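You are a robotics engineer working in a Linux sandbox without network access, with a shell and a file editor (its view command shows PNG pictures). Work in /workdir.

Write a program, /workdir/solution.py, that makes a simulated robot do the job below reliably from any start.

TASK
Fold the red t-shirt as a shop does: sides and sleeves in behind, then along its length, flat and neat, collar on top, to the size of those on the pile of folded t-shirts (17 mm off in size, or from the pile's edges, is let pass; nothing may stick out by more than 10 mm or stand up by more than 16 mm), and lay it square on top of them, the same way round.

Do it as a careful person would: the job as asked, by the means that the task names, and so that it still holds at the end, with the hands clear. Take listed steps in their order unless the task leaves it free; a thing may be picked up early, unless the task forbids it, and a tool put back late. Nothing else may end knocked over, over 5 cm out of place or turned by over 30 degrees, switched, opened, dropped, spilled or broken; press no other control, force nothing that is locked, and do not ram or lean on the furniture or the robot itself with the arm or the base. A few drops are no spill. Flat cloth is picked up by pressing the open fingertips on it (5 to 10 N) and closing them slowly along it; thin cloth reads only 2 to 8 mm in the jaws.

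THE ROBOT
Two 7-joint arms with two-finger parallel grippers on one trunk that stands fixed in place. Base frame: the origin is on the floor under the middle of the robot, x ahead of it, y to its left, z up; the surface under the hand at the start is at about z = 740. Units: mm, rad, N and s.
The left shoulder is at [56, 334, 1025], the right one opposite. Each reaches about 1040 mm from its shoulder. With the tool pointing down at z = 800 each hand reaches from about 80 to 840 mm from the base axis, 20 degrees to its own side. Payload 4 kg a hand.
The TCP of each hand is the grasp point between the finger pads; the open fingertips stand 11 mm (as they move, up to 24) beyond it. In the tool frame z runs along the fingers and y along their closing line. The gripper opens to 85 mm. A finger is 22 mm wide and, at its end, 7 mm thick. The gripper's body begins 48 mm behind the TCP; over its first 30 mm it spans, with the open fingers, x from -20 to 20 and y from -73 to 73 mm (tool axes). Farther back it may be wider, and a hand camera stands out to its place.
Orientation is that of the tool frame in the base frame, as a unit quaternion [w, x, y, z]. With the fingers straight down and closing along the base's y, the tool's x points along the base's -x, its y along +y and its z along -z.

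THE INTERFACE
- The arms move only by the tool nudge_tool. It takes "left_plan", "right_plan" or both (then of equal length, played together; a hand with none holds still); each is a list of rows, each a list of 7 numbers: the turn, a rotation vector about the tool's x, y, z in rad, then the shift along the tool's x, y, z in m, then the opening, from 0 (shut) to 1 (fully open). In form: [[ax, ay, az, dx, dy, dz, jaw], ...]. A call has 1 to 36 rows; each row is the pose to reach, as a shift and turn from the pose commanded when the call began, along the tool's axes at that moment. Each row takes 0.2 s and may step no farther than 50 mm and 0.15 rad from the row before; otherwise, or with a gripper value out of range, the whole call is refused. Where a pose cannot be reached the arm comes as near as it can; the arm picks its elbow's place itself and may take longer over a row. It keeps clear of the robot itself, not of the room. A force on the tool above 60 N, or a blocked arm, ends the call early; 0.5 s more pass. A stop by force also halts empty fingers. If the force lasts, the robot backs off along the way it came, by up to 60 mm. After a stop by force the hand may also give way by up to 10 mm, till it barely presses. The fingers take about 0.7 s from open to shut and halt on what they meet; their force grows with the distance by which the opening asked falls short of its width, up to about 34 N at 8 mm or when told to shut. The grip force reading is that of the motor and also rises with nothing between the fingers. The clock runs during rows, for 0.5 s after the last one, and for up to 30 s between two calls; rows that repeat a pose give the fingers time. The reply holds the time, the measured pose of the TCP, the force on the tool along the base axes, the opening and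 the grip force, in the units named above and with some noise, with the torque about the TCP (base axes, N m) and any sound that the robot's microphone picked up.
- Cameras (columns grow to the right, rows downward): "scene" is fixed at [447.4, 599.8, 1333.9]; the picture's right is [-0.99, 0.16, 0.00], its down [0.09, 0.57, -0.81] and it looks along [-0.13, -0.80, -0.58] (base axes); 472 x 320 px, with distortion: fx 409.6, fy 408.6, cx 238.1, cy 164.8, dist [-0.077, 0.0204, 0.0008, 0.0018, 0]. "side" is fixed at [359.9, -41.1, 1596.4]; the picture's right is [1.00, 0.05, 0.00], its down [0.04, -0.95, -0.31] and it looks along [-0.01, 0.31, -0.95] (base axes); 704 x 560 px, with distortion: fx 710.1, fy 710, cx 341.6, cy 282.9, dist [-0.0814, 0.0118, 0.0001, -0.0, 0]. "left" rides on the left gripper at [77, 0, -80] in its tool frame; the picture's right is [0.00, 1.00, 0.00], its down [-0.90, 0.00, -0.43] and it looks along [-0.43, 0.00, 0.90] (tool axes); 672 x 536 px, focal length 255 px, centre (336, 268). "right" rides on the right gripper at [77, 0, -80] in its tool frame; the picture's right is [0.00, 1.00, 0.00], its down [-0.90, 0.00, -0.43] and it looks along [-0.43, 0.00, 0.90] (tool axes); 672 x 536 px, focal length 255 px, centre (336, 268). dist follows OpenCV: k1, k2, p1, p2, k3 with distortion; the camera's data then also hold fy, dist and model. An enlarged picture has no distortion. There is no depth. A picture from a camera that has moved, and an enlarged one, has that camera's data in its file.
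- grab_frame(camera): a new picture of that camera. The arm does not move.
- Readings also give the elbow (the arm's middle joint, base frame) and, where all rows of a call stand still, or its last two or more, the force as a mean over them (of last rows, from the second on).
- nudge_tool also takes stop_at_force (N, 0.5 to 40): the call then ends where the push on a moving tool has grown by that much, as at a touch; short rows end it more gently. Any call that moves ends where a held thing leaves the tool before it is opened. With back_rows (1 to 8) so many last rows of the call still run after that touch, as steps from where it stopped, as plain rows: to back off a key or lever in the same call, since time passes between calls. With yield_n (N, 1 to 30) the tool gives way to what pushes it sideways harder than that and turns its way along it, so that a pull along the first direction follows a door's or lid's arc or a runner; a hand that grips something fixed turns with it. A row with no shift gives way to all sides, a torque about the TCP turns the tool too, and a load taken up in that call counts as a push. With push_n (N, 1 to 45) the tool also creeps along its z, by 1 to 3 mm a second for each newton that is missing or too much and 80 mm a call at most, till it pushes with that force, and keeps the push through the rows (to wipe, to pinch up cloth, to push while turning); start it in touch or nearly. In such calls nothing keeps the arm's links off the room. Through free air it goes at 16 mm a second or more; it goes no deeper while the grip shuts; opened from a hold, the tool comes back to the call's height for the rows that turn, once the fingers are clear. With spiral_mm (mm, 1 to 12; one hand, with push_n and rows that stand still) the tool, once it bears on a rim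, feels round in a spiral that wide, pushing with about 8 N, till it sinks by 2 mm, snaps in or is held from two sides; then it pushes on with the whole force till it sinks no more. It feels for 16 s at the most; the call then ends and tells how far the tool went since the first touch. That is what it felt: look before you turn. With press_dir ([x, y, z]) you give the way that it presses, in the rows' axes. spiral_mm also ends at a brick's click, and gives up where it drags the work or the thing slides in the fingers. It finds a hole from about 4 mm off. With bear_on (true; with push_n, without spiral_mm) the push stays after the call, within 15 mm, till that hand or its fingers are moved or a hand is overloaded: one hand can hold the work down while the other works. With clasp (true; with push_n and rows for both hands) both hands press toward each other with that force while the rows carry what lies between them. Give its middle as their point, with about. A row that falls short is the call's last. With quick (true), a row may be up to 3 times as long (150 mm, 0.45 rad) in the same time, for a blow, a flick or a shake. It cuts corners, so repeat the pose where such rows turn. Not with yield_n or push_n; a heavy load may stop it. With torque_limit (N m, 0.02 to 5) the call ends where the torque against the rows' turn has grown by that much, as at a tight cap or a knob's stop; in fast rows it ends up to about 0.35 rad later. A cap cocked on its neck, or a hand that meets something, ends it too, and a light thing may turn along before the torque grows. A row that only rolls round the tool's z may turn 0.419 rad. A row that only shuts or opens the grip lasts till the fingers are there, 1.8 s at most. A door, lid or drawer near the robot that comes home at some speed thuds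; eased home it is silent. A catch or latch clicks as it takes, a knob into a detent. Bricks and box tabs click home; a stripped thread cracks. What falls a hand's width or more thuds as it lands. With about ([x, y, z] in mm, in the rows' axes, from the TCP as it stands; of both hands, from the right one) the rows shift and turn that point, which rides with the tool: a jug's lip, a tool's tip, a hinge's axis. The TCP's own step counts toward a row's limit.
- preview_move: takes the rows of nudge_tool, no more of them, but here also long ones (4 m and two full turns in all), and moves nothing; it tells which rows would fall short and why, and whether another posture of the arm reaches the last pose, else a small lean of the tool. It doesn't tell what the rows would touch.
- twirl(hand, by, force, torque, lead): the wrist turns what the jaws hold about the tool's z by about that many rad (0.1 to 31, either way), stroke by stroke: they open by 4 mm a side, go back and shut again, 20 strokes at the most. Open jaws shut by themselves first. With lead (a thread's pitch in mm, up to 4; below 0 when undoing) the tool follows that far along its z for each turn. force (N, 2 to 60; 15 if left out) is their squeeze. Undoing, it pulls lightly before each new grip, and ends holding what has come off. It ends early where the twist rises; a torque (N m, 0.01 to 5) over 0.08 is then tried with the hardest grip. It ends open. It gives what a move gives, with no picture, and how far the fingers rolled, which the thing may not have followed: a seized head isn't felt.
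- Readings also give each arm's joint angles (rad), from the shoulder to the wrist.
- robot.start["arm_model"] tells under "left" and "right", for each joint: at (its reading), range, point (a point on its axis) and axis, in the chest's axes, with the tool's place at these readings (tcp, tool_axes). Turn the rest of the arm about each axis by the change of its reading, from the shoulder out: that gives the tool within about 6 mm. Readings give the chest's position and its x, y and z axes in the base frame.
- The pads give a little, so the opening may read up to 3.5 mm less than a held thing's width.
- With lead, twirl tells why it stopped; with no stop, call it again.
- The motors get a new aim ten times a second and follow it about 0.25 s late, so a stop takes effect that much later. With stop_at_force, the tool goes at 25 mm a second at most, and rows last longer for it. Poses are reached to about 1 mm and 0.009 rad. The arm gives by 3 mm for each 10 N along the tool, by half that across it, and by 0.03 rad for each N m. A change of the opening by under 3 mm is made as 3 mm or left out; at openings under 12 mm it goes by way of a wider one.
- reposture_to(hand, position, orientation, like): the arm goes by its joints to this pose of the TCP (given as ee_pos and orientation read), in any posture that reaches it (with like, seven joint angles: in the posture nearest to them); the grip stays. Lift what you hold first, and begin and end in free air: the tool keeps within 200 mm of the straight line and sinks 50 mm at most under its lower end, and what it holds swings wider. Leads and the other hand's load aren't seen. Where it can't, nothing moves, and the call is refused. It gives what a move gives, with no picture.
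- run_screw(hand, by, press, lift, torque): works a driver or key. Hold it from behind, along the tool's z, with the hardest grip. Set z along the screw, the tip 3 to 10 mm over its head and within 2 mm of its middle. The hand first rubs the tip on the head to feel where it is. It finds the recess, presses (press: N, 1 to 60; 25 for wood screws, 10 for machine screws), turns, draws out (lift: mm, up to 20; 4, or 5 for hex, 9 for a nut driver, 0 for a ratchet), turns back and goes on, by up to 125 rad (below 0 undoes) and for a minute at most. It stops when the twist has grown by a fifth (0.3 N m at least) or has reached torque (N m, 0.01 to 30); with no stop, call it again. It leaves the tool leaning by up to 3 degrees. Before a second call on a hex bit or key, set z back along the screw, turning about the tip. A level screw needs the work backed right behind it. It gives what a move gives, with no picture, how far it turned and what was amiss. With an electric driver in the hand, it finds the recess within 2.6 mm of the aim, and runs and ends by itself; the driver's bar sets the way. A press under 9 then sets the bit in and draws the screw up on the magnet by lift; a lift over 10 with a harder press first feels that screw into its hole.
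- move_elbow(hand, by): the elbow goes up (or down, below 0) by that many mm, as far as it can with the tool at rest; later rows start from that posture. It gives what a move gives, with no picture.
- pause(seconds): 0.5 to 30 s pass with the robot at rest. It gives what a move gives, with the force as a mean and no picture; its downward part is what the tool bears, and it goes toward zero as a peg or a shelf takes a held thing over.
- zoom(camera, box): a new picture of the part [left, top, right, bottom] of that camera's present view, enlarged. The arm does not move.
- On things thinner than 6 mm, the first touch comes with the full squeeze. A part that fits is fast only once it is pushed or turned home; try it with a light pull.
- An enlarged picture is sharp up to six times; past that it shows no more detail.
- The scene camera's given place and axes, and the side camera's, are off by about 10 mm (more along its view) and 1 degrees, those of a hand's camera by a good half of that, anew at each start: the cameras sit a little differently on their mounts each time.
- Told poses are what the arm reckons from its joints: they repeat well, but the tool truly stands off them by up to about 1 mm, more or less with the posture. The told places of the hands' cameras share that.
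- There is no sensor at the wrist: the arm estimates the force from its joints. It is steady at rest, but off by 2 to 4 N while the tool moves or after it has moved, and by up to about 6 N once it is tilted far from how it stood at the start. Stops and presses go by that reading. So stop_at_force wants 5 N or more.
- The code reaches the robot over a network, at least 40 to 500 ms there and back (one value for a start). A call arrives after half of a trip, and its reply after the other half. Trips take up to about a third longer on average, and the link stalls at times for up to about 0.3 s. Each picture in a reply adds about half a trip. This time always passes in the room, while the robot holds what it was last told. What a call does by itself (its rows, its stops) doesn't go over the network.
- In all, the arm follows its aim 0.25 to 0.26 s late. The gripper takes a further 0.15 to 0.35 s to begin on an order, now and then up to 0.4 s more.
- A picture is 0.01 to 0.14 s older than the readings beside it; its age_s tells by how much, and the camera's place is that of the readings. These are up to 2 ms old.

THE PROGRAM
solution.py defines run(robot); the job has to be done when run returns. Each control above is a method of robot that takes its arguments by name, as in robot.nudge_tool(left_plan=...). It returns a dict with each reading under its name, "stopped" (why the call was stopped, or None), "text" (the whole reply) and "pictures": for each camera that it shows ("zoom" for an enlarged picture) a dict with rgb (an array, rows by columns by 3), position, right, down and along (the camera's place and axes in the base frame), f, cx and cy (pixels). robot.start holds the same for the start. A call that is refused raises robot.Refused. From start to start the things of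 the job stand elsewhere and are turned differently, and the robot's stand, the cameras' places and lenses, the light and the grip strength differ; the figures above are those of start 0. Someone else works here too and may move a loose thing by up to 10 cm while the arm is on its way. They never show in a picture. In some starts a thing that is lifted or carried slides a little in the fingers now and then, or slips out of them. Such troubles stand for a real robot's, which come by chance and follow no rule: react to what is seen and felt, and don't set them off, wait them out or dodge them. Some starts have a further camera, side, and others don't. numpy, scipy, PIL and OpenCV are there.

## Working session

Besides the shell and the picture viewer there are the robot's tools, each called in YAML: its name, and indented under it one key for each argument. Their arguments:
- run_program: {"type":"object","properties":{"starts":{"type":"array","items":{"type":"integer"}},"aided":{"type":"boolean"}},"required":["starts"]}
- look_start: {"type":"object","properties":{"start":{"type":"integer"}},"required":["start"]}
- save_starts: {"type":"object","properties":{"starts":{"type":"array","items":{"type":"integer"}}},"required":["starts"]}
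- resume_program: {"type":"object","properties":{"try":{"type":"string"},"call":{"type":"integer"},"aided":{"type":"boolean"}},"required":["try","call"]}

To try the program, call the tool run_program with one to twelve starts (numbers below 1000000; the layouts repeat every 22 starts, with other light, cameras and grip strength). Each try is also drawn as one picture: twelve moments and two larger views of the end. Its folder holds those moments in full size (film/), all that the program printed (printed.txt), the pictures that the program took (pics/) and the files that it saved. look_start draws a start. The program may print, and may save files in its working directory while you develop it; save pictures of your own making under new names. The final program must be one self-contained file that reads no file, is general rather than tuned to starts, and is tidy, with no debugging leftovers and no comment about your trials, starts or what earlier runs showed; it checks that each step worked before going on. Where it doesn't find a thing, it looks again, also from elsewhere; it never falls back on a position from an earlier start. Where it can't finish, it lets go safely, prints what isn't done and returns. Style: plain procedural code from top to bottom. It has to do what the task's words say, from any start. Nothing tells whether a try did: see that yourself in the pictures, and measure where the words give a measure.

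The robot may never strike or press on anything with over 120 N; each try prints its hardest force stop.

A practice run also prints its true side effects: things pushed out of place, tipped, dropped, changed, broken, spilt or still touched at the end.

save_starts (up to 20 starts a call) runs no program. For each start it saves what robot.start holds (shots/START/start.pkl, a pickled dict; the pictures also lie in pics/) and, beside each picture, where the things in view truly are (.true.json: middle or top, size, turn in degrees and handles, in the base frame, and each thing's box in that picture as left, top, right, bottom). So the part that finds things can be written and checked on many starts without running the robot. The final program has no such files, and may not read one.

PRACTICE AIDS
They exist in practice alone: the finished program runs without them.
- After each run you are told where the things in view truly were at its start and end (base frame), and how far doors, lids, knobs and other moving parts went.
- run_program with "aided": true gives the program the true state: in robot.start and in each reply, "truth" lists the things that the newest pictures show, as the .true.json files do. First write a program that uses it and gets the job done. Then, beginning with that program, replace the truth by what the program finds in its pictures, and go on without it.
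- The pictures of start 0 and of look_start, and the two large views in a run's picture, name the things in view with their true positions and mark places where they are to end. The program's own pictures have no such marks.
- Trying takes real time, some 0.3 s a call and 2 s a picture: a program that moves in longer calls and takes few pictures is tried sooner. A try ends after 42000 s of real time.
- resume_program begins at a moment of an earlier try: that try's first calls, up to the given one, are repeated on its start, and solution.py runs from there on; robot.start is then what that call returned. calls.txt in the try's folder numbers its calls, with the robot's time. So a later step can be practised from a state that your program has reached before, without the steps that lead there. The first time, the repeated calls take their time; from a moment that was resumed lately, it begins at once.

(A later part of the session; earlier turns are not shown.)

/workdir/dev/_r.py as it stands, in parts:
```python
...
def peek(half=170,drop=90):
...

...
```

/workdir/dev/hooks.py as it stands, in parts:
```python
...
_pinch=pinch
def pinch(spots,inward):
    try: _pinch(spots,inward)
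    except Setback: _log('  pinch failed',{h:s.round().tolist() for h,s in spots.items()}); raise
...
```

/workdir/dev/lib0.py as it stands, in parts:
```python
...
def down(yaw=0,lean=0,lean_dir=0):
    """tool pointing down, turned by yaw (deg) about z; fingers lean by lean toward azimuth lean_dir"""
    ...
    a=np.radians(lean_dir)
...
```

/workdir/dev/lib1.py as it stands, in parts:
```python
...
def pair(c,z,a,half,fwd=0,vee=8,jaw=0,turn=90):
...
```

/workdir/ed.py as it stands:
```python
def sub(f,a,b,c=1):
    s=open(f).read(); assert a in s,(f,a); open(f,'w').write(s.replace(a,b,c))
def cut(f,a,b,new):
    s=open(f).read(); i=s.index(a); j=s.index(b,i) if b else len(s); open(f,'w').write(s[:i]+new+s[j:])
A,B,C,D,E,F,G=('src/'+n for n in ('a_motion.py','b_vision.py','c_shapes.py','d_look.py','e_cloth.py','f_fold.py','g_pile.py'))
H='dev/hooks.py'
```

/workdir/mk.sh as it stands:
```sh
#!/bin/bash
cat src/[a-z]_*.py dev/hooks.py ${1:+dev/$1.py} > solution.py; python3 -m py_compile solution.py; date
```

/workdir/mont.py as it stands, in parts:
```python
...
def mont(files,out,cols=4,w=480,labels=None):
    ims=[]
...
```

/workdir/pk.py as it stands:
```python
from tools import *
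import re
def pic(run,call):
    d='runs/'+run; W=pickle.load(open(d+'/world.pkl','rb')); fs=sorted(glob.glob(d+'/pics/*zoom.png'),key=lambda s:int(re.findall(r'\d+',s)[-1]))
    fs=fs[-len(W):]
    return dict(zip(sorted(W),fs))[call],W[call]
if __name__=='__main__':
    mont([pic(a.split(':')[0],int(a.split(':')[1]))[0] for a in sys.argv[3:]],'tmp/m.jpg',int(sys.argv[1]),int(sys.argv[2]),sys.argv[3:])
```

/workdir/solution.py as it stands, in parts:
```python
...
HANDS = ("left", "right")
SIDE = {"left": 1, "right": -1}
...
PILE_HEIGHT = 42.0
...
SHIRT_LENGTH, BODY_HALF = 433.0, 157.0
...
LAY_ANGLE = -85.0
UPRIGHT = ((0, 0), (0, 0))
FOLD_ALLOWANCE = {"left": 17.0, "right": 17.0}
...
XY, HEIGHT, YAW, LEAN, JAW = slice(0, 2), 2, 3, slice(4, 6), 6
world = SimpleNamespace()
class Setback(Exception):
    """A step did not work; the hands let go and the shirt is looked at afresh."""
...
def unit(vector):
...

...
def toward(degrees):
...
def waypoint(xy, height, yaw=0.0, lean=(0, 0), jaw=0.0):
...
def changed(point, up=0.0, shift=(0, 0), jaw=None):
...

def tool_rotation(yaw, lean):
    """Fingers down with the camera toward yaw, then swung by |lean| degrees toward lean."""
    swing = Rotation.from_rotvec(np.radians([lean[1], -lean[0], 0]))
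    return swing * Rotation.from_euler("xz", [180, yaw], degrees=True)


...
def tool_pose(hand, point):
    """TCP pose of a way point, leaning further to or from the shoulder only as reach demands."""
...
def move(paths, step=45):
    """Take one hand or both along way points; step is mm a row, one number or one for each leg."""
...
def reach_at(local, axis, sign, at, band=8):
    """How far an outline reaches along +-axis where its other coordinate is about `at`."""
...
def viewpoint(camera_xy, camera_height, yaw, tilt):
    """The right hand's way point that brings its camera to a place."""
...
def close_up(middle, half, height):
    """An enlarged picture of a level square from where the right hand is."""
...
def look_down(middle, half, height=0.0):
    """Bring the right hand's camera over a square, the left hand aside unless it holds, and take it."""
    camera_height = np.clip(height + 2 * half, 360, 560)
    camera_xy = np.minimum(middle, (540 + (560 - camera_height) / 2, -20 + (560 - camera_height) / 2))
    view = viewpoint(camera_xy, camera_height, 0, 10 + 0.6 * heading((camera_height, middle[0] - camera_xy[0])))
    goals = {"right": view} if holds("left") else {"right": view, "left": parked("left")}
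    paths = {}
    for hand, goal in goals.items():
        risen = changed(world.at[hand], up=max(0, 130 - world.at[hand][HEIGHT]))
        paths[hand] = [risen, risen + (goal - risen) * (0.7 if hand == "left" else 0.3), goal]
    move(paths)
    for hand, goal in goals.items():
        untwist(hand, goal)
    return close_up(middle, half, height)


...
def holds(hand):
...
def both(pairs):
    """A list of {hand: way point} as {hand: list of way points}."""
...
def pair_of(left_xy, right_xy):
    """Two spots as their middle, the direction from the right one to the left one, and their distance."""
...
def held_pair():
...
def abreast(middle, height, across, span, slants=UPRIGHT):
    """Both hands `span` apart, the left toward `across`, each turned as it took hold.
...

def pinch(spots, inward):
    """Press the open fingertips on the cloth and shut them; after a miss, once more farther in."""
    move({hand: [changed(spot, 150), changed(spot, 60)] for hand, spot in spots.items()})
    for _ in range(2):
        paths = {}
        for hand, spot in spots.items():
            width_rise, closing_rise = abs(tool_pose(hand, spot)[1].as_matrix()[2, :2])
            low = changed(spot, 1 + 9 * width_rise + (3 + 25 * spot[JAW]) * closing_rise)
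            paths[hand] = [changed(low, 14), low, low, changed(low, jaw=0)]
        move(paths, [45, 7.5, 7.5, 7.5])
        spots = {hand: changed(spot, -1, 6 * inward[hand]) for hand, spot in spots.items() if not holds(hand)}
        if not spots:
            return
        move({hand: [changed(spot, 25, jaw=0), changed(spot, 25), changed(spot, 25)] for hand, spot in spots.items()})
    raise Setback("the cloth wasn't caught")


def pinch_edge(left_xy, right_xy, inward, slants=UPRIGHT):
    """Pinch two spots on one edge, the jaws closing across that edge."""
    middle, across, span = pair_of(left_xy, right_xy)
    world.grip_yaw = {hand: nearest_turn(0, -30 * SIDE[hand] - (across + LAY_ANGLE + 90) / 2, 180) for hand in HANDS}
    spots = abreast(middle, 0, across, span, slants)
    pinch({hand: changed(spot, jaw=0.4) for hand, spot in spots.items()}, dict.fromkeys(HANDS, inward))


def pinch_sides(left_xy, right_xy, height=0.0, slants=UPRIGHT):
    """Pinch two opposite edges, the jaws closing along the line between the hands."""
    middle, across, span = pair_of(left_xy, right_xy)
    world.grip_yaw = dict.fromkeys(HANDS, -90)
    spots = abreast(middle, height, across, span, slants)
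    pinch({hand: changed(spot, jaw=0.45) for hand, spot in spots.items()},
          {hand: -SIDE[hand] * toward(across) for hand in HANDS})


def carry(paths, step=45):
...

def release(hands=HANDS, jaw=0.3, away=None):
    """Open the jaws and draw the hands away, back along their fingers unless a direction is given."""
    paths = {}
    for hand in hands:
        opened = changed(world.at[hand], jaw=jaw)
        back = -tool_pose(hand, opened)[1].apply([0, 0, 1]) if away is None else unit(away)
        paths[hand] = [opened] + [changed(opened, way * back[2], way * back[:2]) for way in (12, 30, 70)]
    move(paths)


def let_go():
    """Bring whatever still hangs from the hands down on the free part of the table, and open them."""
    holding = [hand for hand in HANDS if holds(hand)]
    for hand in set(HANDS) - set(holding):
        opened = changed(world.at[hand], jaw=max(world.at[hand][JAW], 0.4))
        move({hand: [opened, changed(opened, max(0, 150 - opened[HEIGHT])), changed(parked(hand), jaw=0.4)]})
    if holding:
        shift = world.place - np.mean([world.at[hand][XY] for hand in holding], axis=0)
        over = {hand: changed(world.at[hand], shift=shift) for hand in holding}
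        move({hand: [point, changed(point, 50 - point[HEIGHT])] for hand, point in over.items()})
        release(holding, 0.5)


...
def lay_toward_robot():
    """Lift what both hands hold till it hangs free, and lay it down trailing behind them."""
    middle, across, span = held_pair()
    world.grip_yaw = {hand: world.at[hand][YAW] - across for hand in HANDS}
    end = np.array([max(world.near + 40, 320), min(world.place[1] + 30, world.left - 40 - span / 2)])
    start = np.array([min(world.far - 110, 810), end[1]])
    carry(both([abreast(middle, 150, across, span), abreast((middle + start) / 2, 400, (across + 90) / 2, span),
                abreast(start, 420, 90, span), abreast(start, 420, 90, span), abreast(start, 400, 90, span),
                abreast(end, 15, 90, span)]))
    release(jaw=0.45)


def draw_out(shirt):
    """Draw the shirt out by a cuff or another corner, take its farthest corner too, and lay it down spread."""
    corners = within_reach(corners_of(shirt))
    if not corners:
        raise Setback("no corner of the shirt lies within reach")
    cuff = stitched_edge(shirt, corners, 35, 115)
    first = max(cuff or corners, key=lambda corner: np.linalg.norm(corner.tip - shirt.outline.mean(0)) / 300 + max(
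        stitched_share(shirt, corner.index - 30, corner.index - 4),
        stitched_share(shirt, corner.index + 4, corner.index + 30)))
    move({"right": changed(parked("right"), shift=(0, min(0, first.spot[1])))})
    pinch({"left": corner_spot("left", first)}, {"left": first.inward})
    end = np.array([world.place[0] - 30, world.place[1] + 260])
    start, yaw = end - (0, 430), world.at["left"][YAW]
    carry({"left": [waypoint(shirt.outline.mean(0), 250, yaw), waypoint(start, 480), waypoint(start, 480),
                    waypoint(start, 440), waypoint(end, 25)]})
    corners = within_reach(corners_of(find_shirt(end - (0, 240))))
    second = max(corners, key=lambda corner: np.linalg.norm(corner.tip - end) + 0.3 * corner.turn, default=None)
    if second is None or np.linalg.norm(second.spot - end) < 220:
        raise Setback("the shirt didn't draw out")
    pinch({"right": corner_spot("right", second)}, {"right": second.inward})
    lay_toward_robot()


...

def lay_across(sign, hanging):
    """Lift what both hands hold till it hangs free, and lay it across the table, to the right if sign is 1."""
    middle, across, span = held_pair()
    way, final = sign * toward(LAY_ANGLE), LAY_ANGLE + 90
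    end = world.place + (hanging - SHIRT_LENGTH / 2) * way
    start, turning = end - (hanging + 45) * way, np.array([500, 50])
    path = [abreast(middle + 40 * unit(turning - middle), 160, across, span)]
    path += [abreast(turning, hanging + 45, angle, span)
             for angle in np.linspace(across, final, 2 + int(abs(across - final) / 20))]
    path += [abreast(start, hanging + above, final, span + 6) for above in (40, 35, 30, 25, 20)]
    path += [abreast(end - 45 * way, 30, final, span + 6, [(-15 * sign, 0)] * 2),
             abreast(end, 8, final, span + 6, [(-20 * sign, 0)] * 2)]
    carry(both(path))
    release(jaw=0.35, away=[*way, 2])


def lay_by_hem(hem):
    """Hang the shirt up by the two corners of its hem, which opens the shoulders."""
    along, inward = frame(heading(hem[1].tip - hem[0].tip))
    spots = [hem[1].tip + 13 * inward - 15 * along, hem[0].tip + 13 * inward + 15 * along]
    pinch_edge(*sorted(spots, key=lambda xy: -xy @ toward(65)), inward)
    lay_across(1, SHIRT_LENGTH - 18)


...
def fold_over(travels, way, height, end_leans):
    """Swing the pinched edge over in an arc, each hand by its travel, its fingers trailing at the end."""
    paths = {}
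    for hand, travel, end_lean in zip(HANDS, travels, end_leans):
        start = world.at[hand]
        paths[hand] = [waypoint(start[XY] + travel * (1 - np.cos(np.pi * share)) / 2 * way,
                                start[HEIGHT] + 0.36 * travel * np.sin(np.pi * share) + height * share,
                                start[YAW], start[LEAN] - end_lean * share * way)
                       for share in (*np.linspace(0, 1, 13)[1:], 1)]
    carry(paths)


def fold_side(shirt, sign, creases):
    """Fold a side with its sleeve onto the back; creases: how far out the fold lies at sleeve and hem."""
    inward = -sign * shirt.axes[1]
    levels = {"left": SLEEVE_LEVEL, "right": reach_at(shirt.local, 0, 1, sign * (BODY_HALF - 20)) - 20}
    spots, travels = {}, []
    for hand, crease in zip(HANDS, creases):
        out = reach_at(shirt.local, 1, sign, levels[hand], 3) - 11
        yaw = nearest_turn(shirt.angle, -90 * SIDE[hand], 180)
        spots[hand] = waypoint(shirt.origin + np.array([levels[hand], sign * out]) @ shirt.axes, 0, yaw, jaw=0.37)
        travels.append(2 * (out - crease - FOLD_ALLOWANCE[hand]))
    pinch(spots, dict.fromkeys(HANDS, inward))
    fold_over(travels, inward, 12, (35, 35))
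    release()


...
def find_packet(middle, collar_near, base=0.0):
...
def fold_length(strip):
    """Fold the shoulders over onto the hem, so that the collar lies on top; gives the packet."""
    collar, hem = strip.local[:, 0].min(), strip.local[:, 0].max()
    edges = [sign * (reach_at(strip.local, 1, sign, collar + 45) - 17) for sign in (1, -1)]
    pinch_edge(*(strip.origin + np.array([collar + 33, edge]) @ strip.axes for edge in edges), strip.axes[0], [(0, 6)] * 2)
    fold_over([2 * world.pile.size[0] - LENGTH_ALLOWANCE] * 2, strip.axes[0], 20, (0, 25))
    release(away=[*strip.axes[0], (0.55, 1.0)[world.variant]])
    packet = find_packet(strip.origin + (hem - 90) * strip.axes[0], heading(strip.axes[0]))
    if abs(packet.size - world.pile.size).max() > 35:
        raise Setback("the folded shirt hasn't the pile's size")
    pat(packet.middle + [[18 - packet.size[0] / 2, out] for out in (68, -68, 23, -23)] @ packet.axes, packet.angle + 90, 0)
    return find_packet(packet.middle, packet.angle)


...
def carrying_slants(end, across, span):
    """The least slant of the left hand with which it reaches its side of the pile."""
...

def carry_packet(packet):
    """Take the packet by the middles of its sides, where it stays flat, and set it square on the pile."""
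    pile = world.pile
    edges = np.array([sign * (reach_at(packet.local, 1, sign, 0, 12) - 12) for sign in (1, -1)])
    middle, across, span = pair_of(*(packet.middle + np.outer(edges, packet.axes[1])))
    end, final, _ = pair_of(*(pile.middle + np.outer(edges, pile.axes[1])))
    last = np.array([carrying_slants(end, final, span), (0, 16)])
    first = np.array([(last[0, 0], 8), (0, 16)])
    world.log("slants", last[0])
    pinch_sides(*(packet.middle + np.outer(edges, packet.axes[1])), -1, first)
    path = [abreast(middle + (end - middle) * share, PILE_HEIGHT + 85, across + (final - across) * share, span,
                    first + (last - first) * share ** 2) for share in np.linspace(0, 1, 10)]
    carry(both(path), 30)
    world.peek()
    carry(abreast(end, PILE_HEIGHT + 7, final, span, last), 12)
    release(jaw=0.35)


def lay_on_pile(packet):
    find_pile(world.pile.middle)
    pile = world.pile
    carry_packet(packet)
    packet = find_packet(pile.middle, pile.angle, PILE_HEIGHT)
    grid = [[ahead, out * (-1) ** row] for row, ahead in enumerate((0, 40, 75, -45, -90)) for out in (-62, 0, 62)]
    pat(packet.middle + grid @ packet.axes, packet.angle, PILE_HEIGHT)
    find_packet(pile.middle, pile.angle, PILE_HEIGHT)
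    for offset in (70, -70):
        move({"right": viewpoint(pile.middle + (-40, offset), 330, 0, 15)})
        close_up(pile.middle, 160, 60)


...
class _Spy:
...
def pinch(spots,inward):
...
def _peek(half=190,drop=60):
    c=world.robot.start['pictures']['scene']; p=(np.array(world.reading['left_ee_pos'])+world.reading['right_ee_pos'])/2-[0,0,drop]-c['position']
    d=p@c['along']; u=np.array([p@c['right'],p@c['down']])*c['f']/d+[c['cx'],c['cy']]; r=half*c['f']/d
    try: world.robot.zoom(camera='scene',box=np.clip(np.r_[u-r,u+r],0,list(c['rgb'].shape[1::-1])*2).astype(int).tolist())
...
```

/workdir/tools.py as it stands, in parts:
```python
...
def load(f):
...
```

View /workdir/tmp/m.jpg

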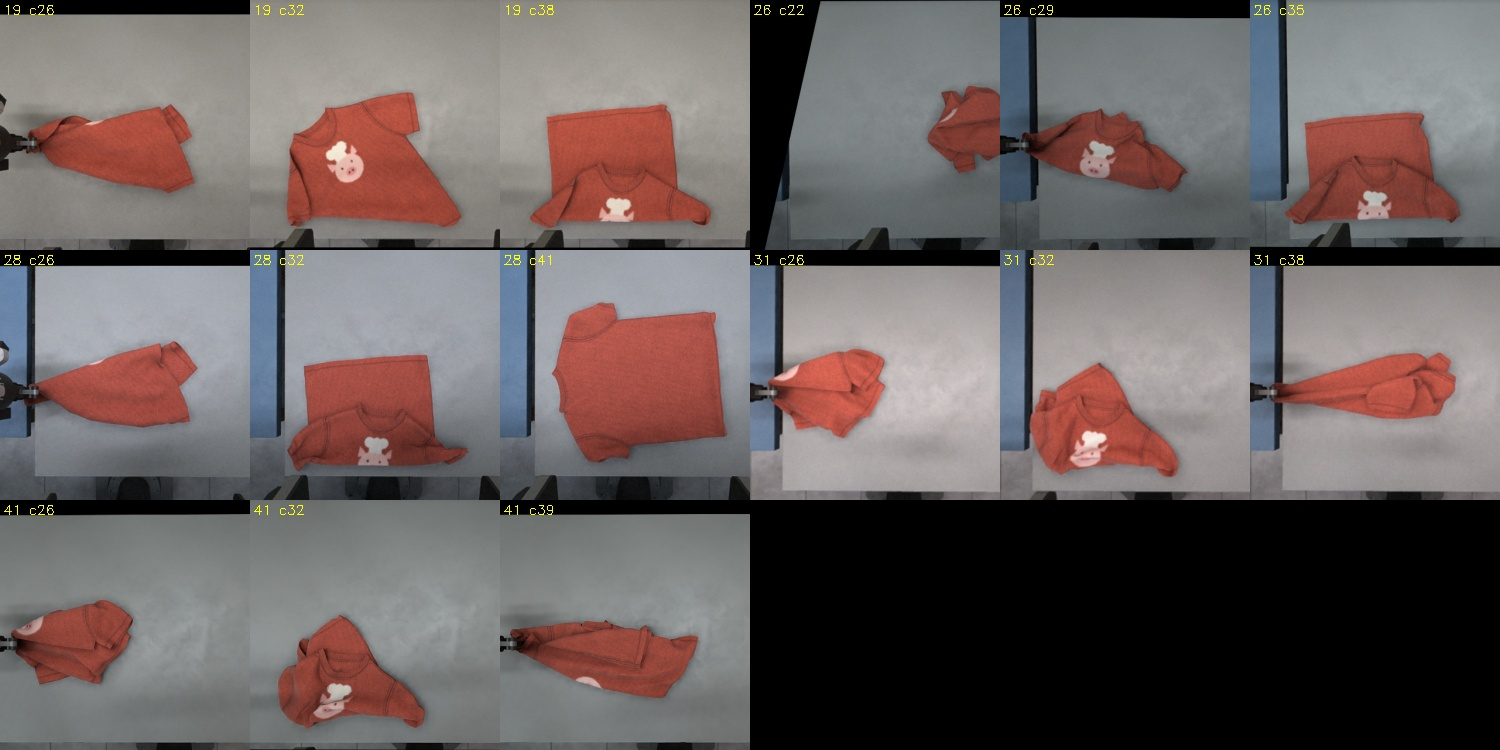

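```bash
cd /workdir && python3 - <<'E'
from ed import *
sub(A,"def tool_rotation",'''def parted(hand, point):
    """A way point with the wrist swung to its own side, the more the higher, clear of the other arm."""
    lean = point[LEAN] - (0, SIDE[hand] * min(point[HEIGHT] / 7, 20))
    return waypoint(point[XY], point[HEIGHT], point[YAW], lean, point[JAW])


def tool_rotation''')
sub(D,"risen = changed(world.at[hand], up=max(0, 130 - world.at[hand][HEIGHT]))\n","risen = world.at[hand]\n        if risen[HEIGHT] < 130:\n            risen = parted(hand, changed(risen, 130 - risen[HEIGHT]))\n")
cut(E,"def pinch(","def pinch_edge",'''def pinch(spots, inward, gather=0.0):
    """Press the open fingertips on the cloth and shut them, going inward by `gather` meanwhile.

    After a miss, once more farther in."""
    move({hand: [parted(hand, changed(spot, 150)), changed(spot, 50)] for hand, spot in spots.items()})
    for _ in range(2):
        paths = {}
        for hand, spot in spots.items():
            width_rise, closing_rise = abs(tool_pose(hand, spot)[1].as_matrix()[2, :2])
            low = changed(spot, 1 + 9 * width_rise + (3 + 25 * spot[JAW]) * closing_rise)
            paths[hand] = [changed(low, 14), low, low, changed(low, shift=gather * inward[hand]),
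                           changed(low, shift=gather * inward[hand], jaw=0)]
        move(paths, [45, 7.5, 7.5, 7.5, 7.5])
        spots = {hand: changed(spot, -1, 6 * inward[hand]) for hand, spot in spots.items() if not holds(hand)}
        if not spots:
            return
        move({hand: [changed(spot, 25, jaw=0), changed(spot, 25), changed(spot, 25)] for hand, spot in spots.items()})
    raise Setback("the cloth wasn't caught")


''')
sub(E,"def pinch_sides(left_xy, right_xy, height=0.0, slants=UPRIGHT):","def pinch_sides(left_xy, right_xy, height=0.0, slants=UPRIGHT, gather=0.0):")
sub(E,"-SIDE[hand] * toward(across) for hand in HANDS})","-SIDE[hand] * toward(across) for hand in HANDS}, gather)")
cut(E,"def release(","def let_go",'''def release(aways, jaw=0.3):
    """Open the jaws and draw each hand away in its direction, which lays the pinched edge down."""
    paths = {}
    for hand, away in aways.items():
        opened, away = changed(world.at[hand], jaw=jaw), unit(away)
        paths[hand] = [opened] + [changed(opened, way * away[2], way * away[:2]) for way in (12, 30, 70)]
    move(paths)


''')
sub(E,"release(holding, 0.5)","release(dict.fromkeys(holding, UP), 0.5)")
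sub(E,"release(jaw=0.45)","release(dict.fromkeys(HANDS, UP), 0.45)")
sub(A,"UPRIGHT = ","UP = (0, 0, 1)\nUPRIGHT = ")
sub(F,"    release()\n","    release(dict.fromkeys(HANDS, [*inward, 1.4]))\n")
sub(F,"release(away=[*strip.axes[0], (0.55, 1.0)[world.variant]])","release(dict.fromkeys(HANDS, [*strip.axes[0], 0.7]))")
sub(F,"end_lean * share * way","end_lean * share ** 0.5 * way")
sub(E,"world.place[1] + 260])","min(world.place[1] + 230, world.left - 70)])")
cut(E,"def lay_across","def lay_by_hem",'''def lay_across(sign, hanging):
    """Lift what both hands hold till it hangs free, and lay it across the table, to the right if sign is 1."""
    middle, across, span = held_pair()
    way, final = sign * toward(LAY_ANGLE), LAY_ANGLE + 90
    end = world.place + (hanging - SHIRT_LENGTH / 2) * way
    start, turning = end - (hanging + 45) * way, np.array([500, 50])
    path = [abreast(middle + 40 * unit(turning - middle), 160, across, span)]
    path += [abreast(turning, hanging + 45, angle, span)
             for angle in np.linspace(across, final, 2 + int(abs(across - final) / 20))]
    path += [abreast(start, hanging + above, final, span + 6) for above in (40, 35, 30, 25, 20)]
    path = [{hand: parted(hand, point) for hand, point in pair.items()} for pair in path]
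    path += [abreast(end - short * way, height, final, span + 6, [(-trailing * sign, 0)] * 2)
             for short, height, trailing in ((28, 75, 10), (28, 45, 20), (28, 22, 20), (0, 8, 20))]
    carry(both(path))
    release(dict.fromkeys(HANDS, [*way, 2]), 0.35)


''')
cut(G,"def carry_packet","def lay_on_pile",'''def carry_packet(packet, ahead=52, gather=11):
    """Take the packet by its sides near the collar, and draw it onto the pile with its fold trailing."""
    pile = world.pile
    holds_at = np.array([[ahead, sign * (reach_at(packet.local, 1, sign, ahead, 12) - 13)] for sign in (1, -1)])
    end, final, span = pair_of(*(pile.middle + holds_at @ pile.axes))
    last = np.array([carrying_slants(end, final, span - 2 * gather), (0, 16)])
    first = np.array([(last[0, 0], 8), (0, 16)])
    world.log("slants", last[0])
    pinch_sides(*(packet.middle + holds_at @ packet.axes), -1, first, gather)
    middle, across, span = held_pair()
    start = end - 90 * pile.axes[0]
    path = [abreast(middle + (start - middle) * share, PILE_HEIGHT + 110 + ahead, across + (final - across) * share, span,
                    first + (last - first) * share ** 2) for share in np.linspace(0, 1, 10)]
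    carry(both(path), 30)
    world.peek()
    carry(both([abreast(end - short * pile.axes[0], PILE_HEIGHT + height, final, span, last)
                for short, height in ((15, 35), (0, 7))]), 15)
    release({hand: [*SIDE[hand] * pile.axes[1], 0.8] for hand in HANDS}, 0.35)


''')
sub(H,"    c=world.robot.start['pictures']['scene'];","    c=world.robot.start['pictures'].get('scene') or world.robot.grab_frame(camera='scene')['pictures']['scene'];")
E
cat > rs.py <<'E'
# rs.py DEVFILE RUN:CALL... : build solution.py that resumes with the saved world and runs dev/DEVFILE.py's exp()
import sys,pickle,base64,os
W={}
for a in sys.argv[2:]:
    run,call=a.split(':'); call=int(call)
    t=[float(l.split()[1]) for l in open(f'runs/{run}/calls.txt') if l.split()[0]==str(call)][0]
    W[t]=(call,pickle.load(open(f'runs/{run}/world.pkl','rb'))[call])
src=open('dev/resume_t.py').read().replace('@STATE@',base64.b64encode(pickle.dumps(W)).decode())+'\n'+open(f'dev/{sys.argv[1]}.py').read()
open('dev/_r.py','w').write(src); os.system('./mk.sh _r')
E
cat > dev/resume_t.py <<'E'

import base64 as _b64
def stereo(middle,h):
    for off in ((-40,70),(-40,-70)):
        move({"right": viewpoint(np.add(middle,off), 330, 0, 15)}); close_up(middle,160,h)
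def run(robot):
    try:
        world.robot=_Spy(robot); world.reading=robot.start
        if 'left_ee_pos' not in robot.start: world.reading=robot.pause(seconds=0.5)
        W=_pk.loads(_b64.b64decode('@STATE@')); call,w=W[min(W,key=lambda t:abs(t-world.reading['time_s']))]
        vars(world).update(w); world.calls=call
        world.robot.start=dict(robot.start,pictures={'right':dict(f=255.,cx=336.,cy=268.,rgb=np.zeros((536,672,3),np.uint8))})
        exp()
    except Exception: _tb.print_exc(file=_sys.stdout)
    print("\n"*3000)
E
cat > dev/g1.py <<'E'
def exp():
    packet=find_packet(world.place+(10,-125),-85)
    lay_on_pile(packet)
E
python3 rs.py g1 030_start26:72 030_start29:67 030_start23:79; grep -h -e '^72 ' runs/030_start26/calls.txt; grep -h '^67 ' runs/030_start29/calls.txt;  grep -h '^79 ' runs/030_start23/calls.txt
```

```text
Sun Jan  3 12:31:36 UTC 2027
72 231.0 s zoom
67 210.3 s zoom
79 236.4 s zoom
```

resume_program:
  try: "030_start26"
  call: 72
  aided: true

```text
start 26: the program ran to its end; ended at 237 s after 4 calls; force stops 0; side effects: none; picture: runs/031_start26/film.png
truly, at the start (base frame, mm): red t-shirt middle [546.0, -129.0, 762.0], its own corners (two of the hem, then the upper outer ends) [[499.0, -152.0, 745.0], [514.0, -137.0, 742.0], [600.0, -171.0, 741.0], [440.0, -82.0, 741.0]], the middle of its top edge [577.0, -71.0, 742.0], 22% lying open; folded teal t-shirt middle [576.0, -537.0, 771.0], turned -62.0 degrees; folded yellow t-shirt middle [583.0, -532.0, 750.0], turned -65.0 degrees
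truly, at the end (base frame, mm): red t-shirt middle [541.0, -16.0, 753.0], its own corners (two of the hem, then the upper outer ends) [[594.0, -101.0, 749.0], [519.0, -97.0, 752.0], [554.0, -51.0, 744.0], [526.0, -33.0, 751.0]], the middle of its top edge [558.0, -116.0, 745.0], 27% lying open; folded teal t-shirt middle [576.0, -537.0, 771.0], turned -62.0 degrees; folded yellow t-shirt middle [583.0, -532.0, 750.0], turned -65.0 degrees
```

resume_program:
  try: "030_start29"
  call: 67
  aided: true

```text
start 29: the program ran to its end; ended at 215 s after 4 calls; force stops 0; side effects: none; picture: runs/032_start29/film.png
truly, at the start (base frame, mm): red t-shirt middle [580.0, 66.0, 762.0], its own corners (two of the hem, then the upper outer ends) [[528.0, 61.0, 745.0], [547.0, 69.0, 742.0], [615.0, 8.0, 741.0], [498.0, 147.0, 741.0]], the middle of its top edge [630.0, 109.0, 742.0], 23% lying open; folded teal t-shirt middle [638.0, -275.0, 771.0], turned -114.0 degrees; folded yellow t-shirt middle [647.0, -270.0, 750.0], turned -117.0 degrees
truly, at the end (base frame, mm): red t-shirt middle [607.0, -5.0, 752.0], its own corners (two of the hem, then the upper outer ends) [[652.0, -95.0, 751.0], [586.0, -85.0, 751.0], [551.0, -8.0, 753.0], [612.0, -30.0, 745.0]], the middle of its top edge [612.0, -116.0, 743.0], 28% lying open; folded teal t-shirt middle [638.0, -275.0, 771.0], turned -114.0 degrees; folded yellow t-shirt middle [647.0, -270.0, 750.0], turned -117.0 degrees
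```

```bash
cd /workdir; grep -v '^$' runs/031_start26/printed.txt | tail -8 | cut -c1-200
```

```text
    pinch_sides(*(packet.middle + holds_at @ packet.axes), -1, first, gather)
    ~~~~~~~~~~~^^^^^^^^^^^^^^^^^^^^^^^^^^^^^^^^^^^^^^^^^^^^^^^^^^^^^^^^^^^^^^
  File "solution.py", line 635, in pinch_sides
    pinch({hand: changed(spot, jaw=0.45) for hand, spot in spots.items()},
    ~~~~~^^^^^^^^^^^^^^^^^^^^^^^^^^^^^^^^^^^^^^^^^^^^^^^^^^^^^^^^^^^^^^^^^
          {hand: -SIDE[hand] * toward(across) for hand in HANDS}, gather)
          ^^^^^^^^^^^^^^^^^^^^^^^^^^^^^^^^^^^^^^^^^^^^^^^^^^^^^^^^^^^^^^^
TypeError: pinch() takes 2 positional arguments but 3 were given
```

```bash
cd /workdir && sed -i 's/^def pinch(spots,inward):/def pinch(spots,*a):/; s/_pinch(spots,inward)/_pinch(spots,*a)/' dev/hooks.py && python3 rs.py g1 030_start26:72 030_start29:67 030_start23:79
```

```text
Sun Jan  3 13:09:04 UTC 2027
```

resume_program:
  try: "030_start26"
  call: 72
  aided: true

```text
start 26: the program ran to its end; ended at 293 s after 23 calls; force stops 0; side effects: none; picture: runs/033_start26/film.png
truly, at the start (base frame, mm): red t-shirt middle [546.0, -129.0, 762.0], its own corners (two of the hem, then the upper outer ends) [[499.0, -152.0, 745.0], [514.0, -137.0, 742.0], [600.0, -171.0, 741.0], [440.0, -82.0, 741.0]], the middle of its top edge [577.0, -71.0, 742.0], 22% lying open; folded teal t-shirt middle [576.0, -537.0, 771.0], turned -62.0 degrees; folded yellow t-shirt middle [583.0, -532.0, 750.0], turned -65.0 degrees
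truly, at the end (base frame, mm): red t-shirt middle [575.0, -533.0, 794.0], its own corners (two of the hem, then the upper outer ends) [[627.0, -461.0, 790.0], [646.0, -531.0, 792.0], [584.0, -520.0, 792.0], [589.0, -549.0, 800.0]], the middle of its top edge [662.0, -481.0, 783.0], 27% lying open; folded teal t-shirt middle [573.0, -527.0, 771.0], turned -62.0 degrees; folded yellow t-shirt middle [579.0, -523.0, 750.0], turned -65.0 degrees
```

resume_program:
  try: "030_start29"
  call: 67
  aided: true

```text
start 29: the program ran to its end; ended at 263 s after 23 calls; force stops 0; side effects: none; picture: runs/034_start29/film.png
truly, at the start (base frame, mm): red t-shirt middle [580.0, 66.0, 762.0], its own corners (two of the hem, then the upper outer ends) [[528.0, 61.0, 745.0], [547.0, 69.0, 742.0], [615.0, 8.0, 741.0], [498.0, 147.0, 741.0]], the middle of its top edge [630.0, 109.0, 742.0], 23% lying open; folded teal t-shirt middle [638.0, -275.0, 771.0], turned -114.0 degrees; folded yellow t-shirt middle [647.0, -270.0, 750.0], turned -117.0 degrees
truly, at the end (base frame, mm): red t-shirt middle [632.0, -278.0, 794.0], its own corners (two of the hem, then the upper outer ends) [[726.0, -278.0, 791.0], [682.0, -332.0, 792.0], [600.0, -330.0, 799.0], [641.0, -279.0, 792.0]], the middle of its top edge [731.0, -325.0, 783.0], 26% lying open; folded teal t-shirt middle [638.0, -275.0, 771.0], turned -115.0 degrees; folded yellow t-shirt middle [647.0, -270.0, 750.0], turned -117.0 degrees
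```

```bash
cd /workdir && cat > l4.sh <<'E'
#!/bin/bash
# l4.sh N cols w skip: newest N runs: text + montage
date; fs=""
for d in $(ls -d runs/* | sort -V | tail -$1); do echo $d; grep -v -e '^$' -e find_pile -e '~~~' $d/printed.txt | sed -e 's/\.0\b//g' -e 's/, /,/g' -e 's/ corners.*//' -e 's/open [0-9.]* //' | uniq -f3 | cut -c1-220; fs="$fs $(ls $d/pics/*zoom.png | tail -n +${4:-1})"; done
python3 mont.py tmp/m.jpg $2 $3 $fs
E
chmod +x l4.sh; ./l4.sh 2 5 380 3
```

```text
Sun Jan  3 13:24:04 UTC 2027
runs/033_start26
[74 233s r2]   truth [[594,-101,749],[519,-97,752],[554,-51,744],[526,-33,751]] [558,-116,745] top 778
[74 233s r2]   find_packet [542.9,-23.4] -82.5 [223.2,195.1] w [191,192,193]
[74 233s r2] lay_on_pile
[76 236s r6]   truth [[594,-101,749],[519,-97,752],[554,-51,744],[526,-33,751]] [558,-116,745] top 778
[76 236s r6] slants [22,50]
[78 245s r45]   pinch ('l',[634,-64],4.8,8.1) ('r',[466,-86],5.7,6.5)
[81 252s r171]   truth [[553,-509,910],[578,-581,920],[529,-561,900],[526,-593,902]] [579,-534,932] top 971
[85 265s r262]   truth [[627,-464,790],[645,-531,792],[583,-519,792],[589,-551,803]] [658,-487,783] top 829
[85 265s r262]   find_packet [582.7,-530.3] 27.6 [201.9,199.7] w [191,198,188] vs true pile [-92,-97.3] [109.4,102.8] 0.6
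[91 288s r430]   truth [[627,-461,790],[646,-531,792],[584,-520,792],[589,-549,800]] [662,-481,783] top 817
[91 288s r430]   find_packet [582.9,-529.1] 28.9 [210.8,197.4] w [188,196,193] vs true pile [-93.7,-95.2] [116.3,103.6] 1.9
[93 290s r431]   truth [[627,-461,790],[646,-531,792],[584,-520,792],[589,-549,800]] [662,-481,783] top 817
runs/034_start29
[69 212s r2]   truth [[652,-95,751],[586,-85,751],[551,-8,753],[612,-30,745]] [612,-116,743] top 774
[69 212s r2]   find_packet [611.2,-11.5] -84 [225,193.8] w [190,190,181]
[69 212s r2] lay_on_pile
[71 214s r5]   truth [[652,-95,751],[586,-85,751],[551,-8,753],[612,-30,745]] [612,-116,743] top 774
[71 214s r5] slants [28,8]
[73 222s r54]   pinch ('l',[696,-55],4.3,7.9) ('r',[537,-72],7.3,4.1)
[76 227s r138]   truth [[649,-238,921],[604,-303,924],[530,-292,915],[578,-253,913]] [648,-289,929] top 969
[80 238s r230]   truth [[725,-274,795],[681,-332,792],[602,-330,805],[640,-280,787]] [730,-319,784] top 827
[80 238s r230]   find_packet [649.1,-279.7] -22.3 [199.6,202.2] w [195,190,174] vs true pile [-87.9,-101.7] [113.3,99.1] 1.7
[86 259s r395]   truth [[726,-278,791],[682,-332,792],[600,-330,799],[641,-279,792]] [731,-325,783] top 817
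[86 259s r395]   find_packet [648.1,-280.7] -24 [206.2,194.5] w [191,187,176] vs true pile [-91.5,-98.4] [114.6,96.2] -0
[88 260s r396]   truth [[726,-278,791],[682,-332,792],[600,-330,799],[641,-279,792]] [731,-325,783] top 817
```

View /workdir/tmp/m.jpg

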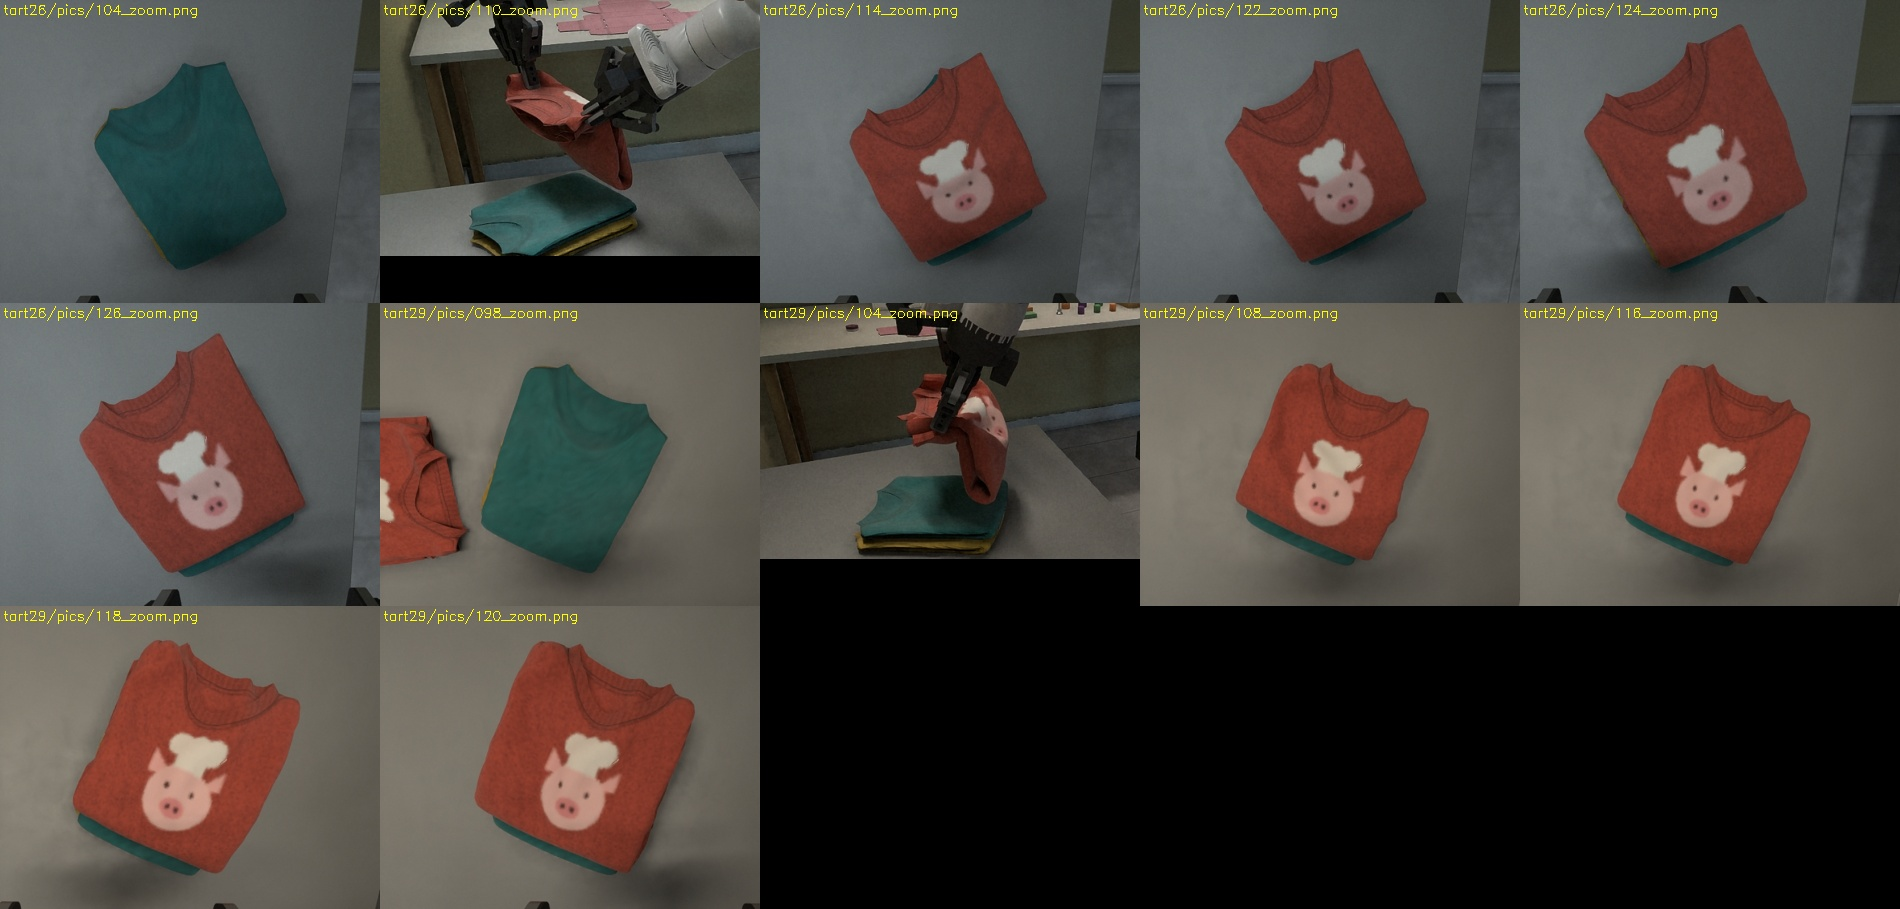

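```bash
cd /workdir && python3 hm.py 6 '033*:-2' '034*:-2' '030_start25:-2' '030_start26:-2' '030_start28:-2' '030_start29:-2' '030_start31:-2' '030_start34:-2' '030_start38:-2'
```

```text
runs/033_start26 heights pct 5,25,50,75,95,99.5 [14.  20.  24.5 29.  33.5 37.7] ncc 0.66
runs/034_start29 heights pct 5,25,50,75,95,99.5 [11.  18.5 23.  26.  30.5 32. ] ncc 0.69
runs/030_start25 heights pct 5,25,50,75,95,99.5 [ 5.  11.  14.  15.5 21.5 24.5] ncc 0.76
runs/030_start26 heights pct 5,25,50,75,95,99.5 [ 8.  21.5 24.5 27.5 32.  39.5] ncc 0.65
runs/030_start28 heights pct 5,25,50,75,95,99.5 [-4.   8.  15.5 26.  47.  54.5] ncc 0.26
runs/030_start29 heights pct 5,25,50,75,95,99.5 [11.  18.5 23.  26.  30.5 33.5] ncc 0.69
runs/030_start31 heights pct 5,25,50,75,95,99.5 [11.  15.5 20.  24.5 30.5 50. ] ncc 0.42
runs/030_start34 heights pct 5,25,50,75,95,99.5 [17.  21.5 24.5 27.5 30.5 33.5] ncc 0.72
runs/030_start38 heights pct 5,25,50,75,95,99.5 [11.  15.5 20.  21.5 29.  54.5] ncc 0.66
```

View /workdir/tmp/m.jpg

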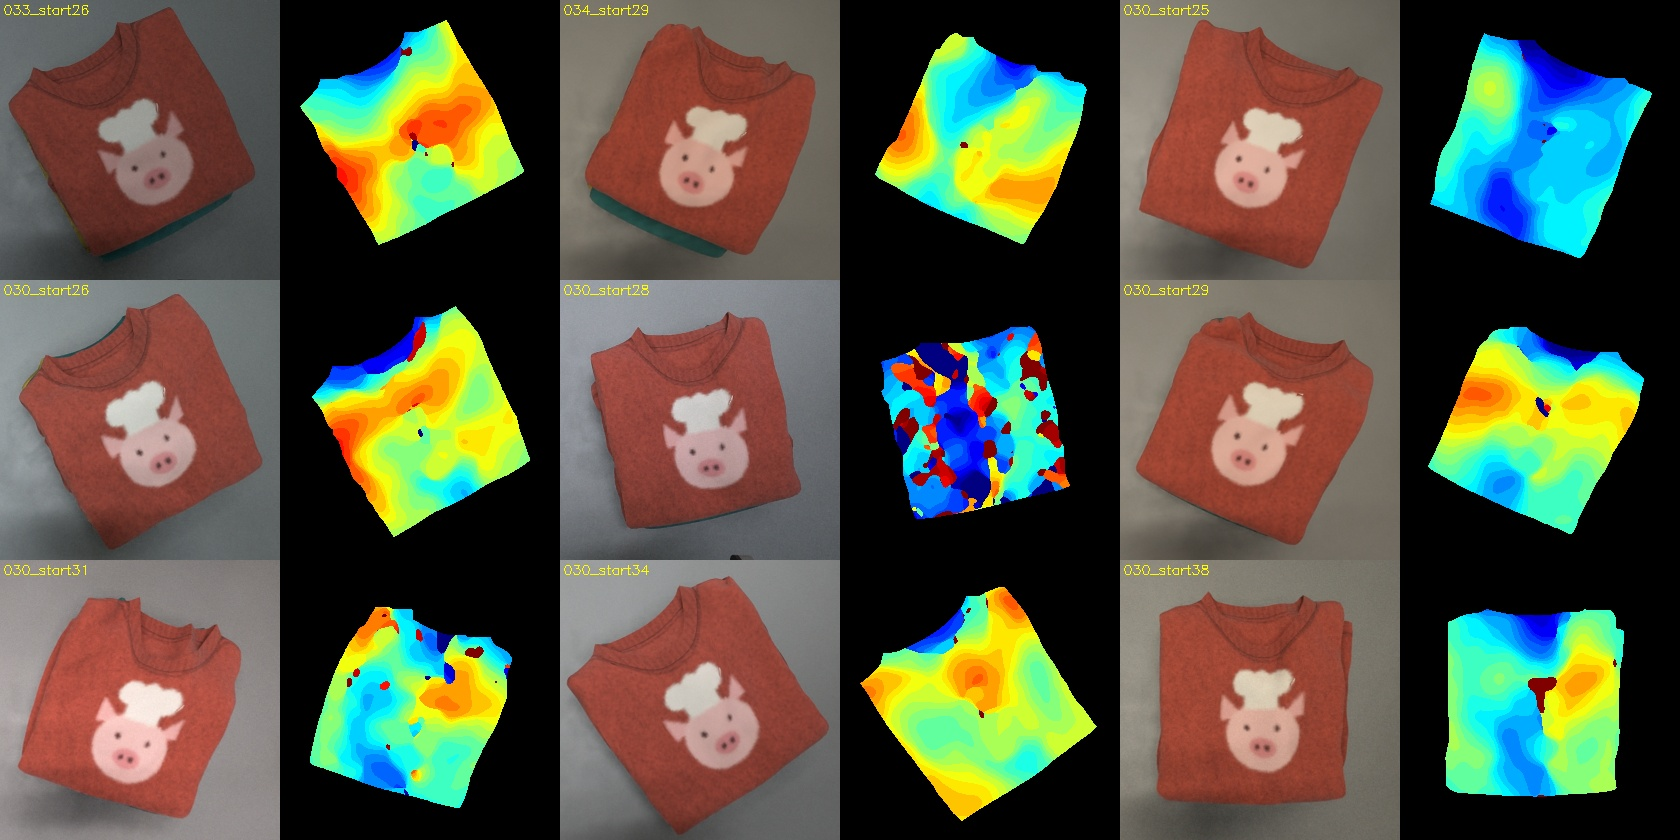

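```bash
cd /workdir && for d in runs/030_* runs/029_start1[02359]; do python3 - $d <<'E'
import sys,re
top=None;o=[]
for l in open(sys.argv[1]+'/printed.txt'):
    m=re.search(r'top (\d+)',l)
    if m: top=int(m[1])-740
    if 'edges_in' in l: o=['flat^%d'%top, re.search(r'(\[\S+, \S+\])$',l.strip())[1]]
    if '] first' in l: o+=[l.split('first')[1].strip(),'^%d'%top]
    if '] sides' in l: o+=['strip',str([int(x) for x in eval(l[l.rindex('['):])][::3]),'^%d'%top]
    if 'find_packet' in l: o+=['P^%d'%top]
print(sys.argv[1][5:],*o)
E
done; python3 pk.py 3 620 030_start29:57 030_start26:62 030_start23:67 030_start25:59 030_start38:60 030_start33:52
```

```text
030_start23 flat^23 [232, 237] [99.8, 105.9] ^34 strip [195, 195, 194, 190] ^36 P^48 P^42 P^83 P^75
030_start25 flat^20 [236, 236] [96.8, 85.3] ^27 strip [180, 179, 184, 182] ^33 P^46 P^42 P^78 P^73
030_start26 flat^26 [237, 238] [98.0, 102.9] ^26 strip [188, 187, 183, 178] ^32 P^39 P^38 P^82 P^78
030_start264 flat^28 [234, 214]
030_start28 flat^23 [237, 235] [96.6, 88.5] ^28 strip [184, 182, 191, 184] ^34 P^39 P^34 P^83 P^74
030_start29 flat^26 [212, 238] [102.6, 104.0] ^29 strip [182, 183, 187, 186] ^34 P^35 P^34 P^81 P^76
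030_start31 flat^20 [240, 241] [103.1, 95.4] ^31 strip [175, 175, 178, 181] ^32 P^34 P^34 P^92 P^77
030_start33 flat^20 [237, 235] [104.3, 111.3] ^28
030_start34 flat^20 [241, 239] [101.0, 94.9] ^21 strip [186, 186, 188, 188] ^25 P^35 P^33 P^85 P^74
030_start38 flat^27 [231, 232] [105.5, 102.2] ^29 strip [178, 187, 187, 179] ^39 P^42 P^39 P^77 P^74
030_start40 flat^24 [181, 219]
030_start41 flat^26 [226, 211] [97.1, 92.3] ^28 strip [193, 195, 200, 186] ^34 P^38 P^37 P^82 P^78
029_start10 flat^23 [237, 223] [107.1, 87.2] ^47 strip [182, 181, 182, 172] ^35 P^48 P^37
029_start12 flat^24 [231, 238] [85.5, 88.7] ^29 strip [180, 179, 185, 186] ^29 P^38 P^37
029_start13 flat^26 [234, 208] [89.1, 91.6] ^27 strip [176, 174, 176, 177] ^36 P^61 P^61
029_start15 flat^37 [206, 187] [90.3, 98.5] ^36 strip [175, 179, 189, 188] ^50 P^61 P^61
029_start19 flat^21 [232, 222] [83.9, 91.5] ^28 strip [182, 178, 180, 182] ^37 P^61 P^62
```

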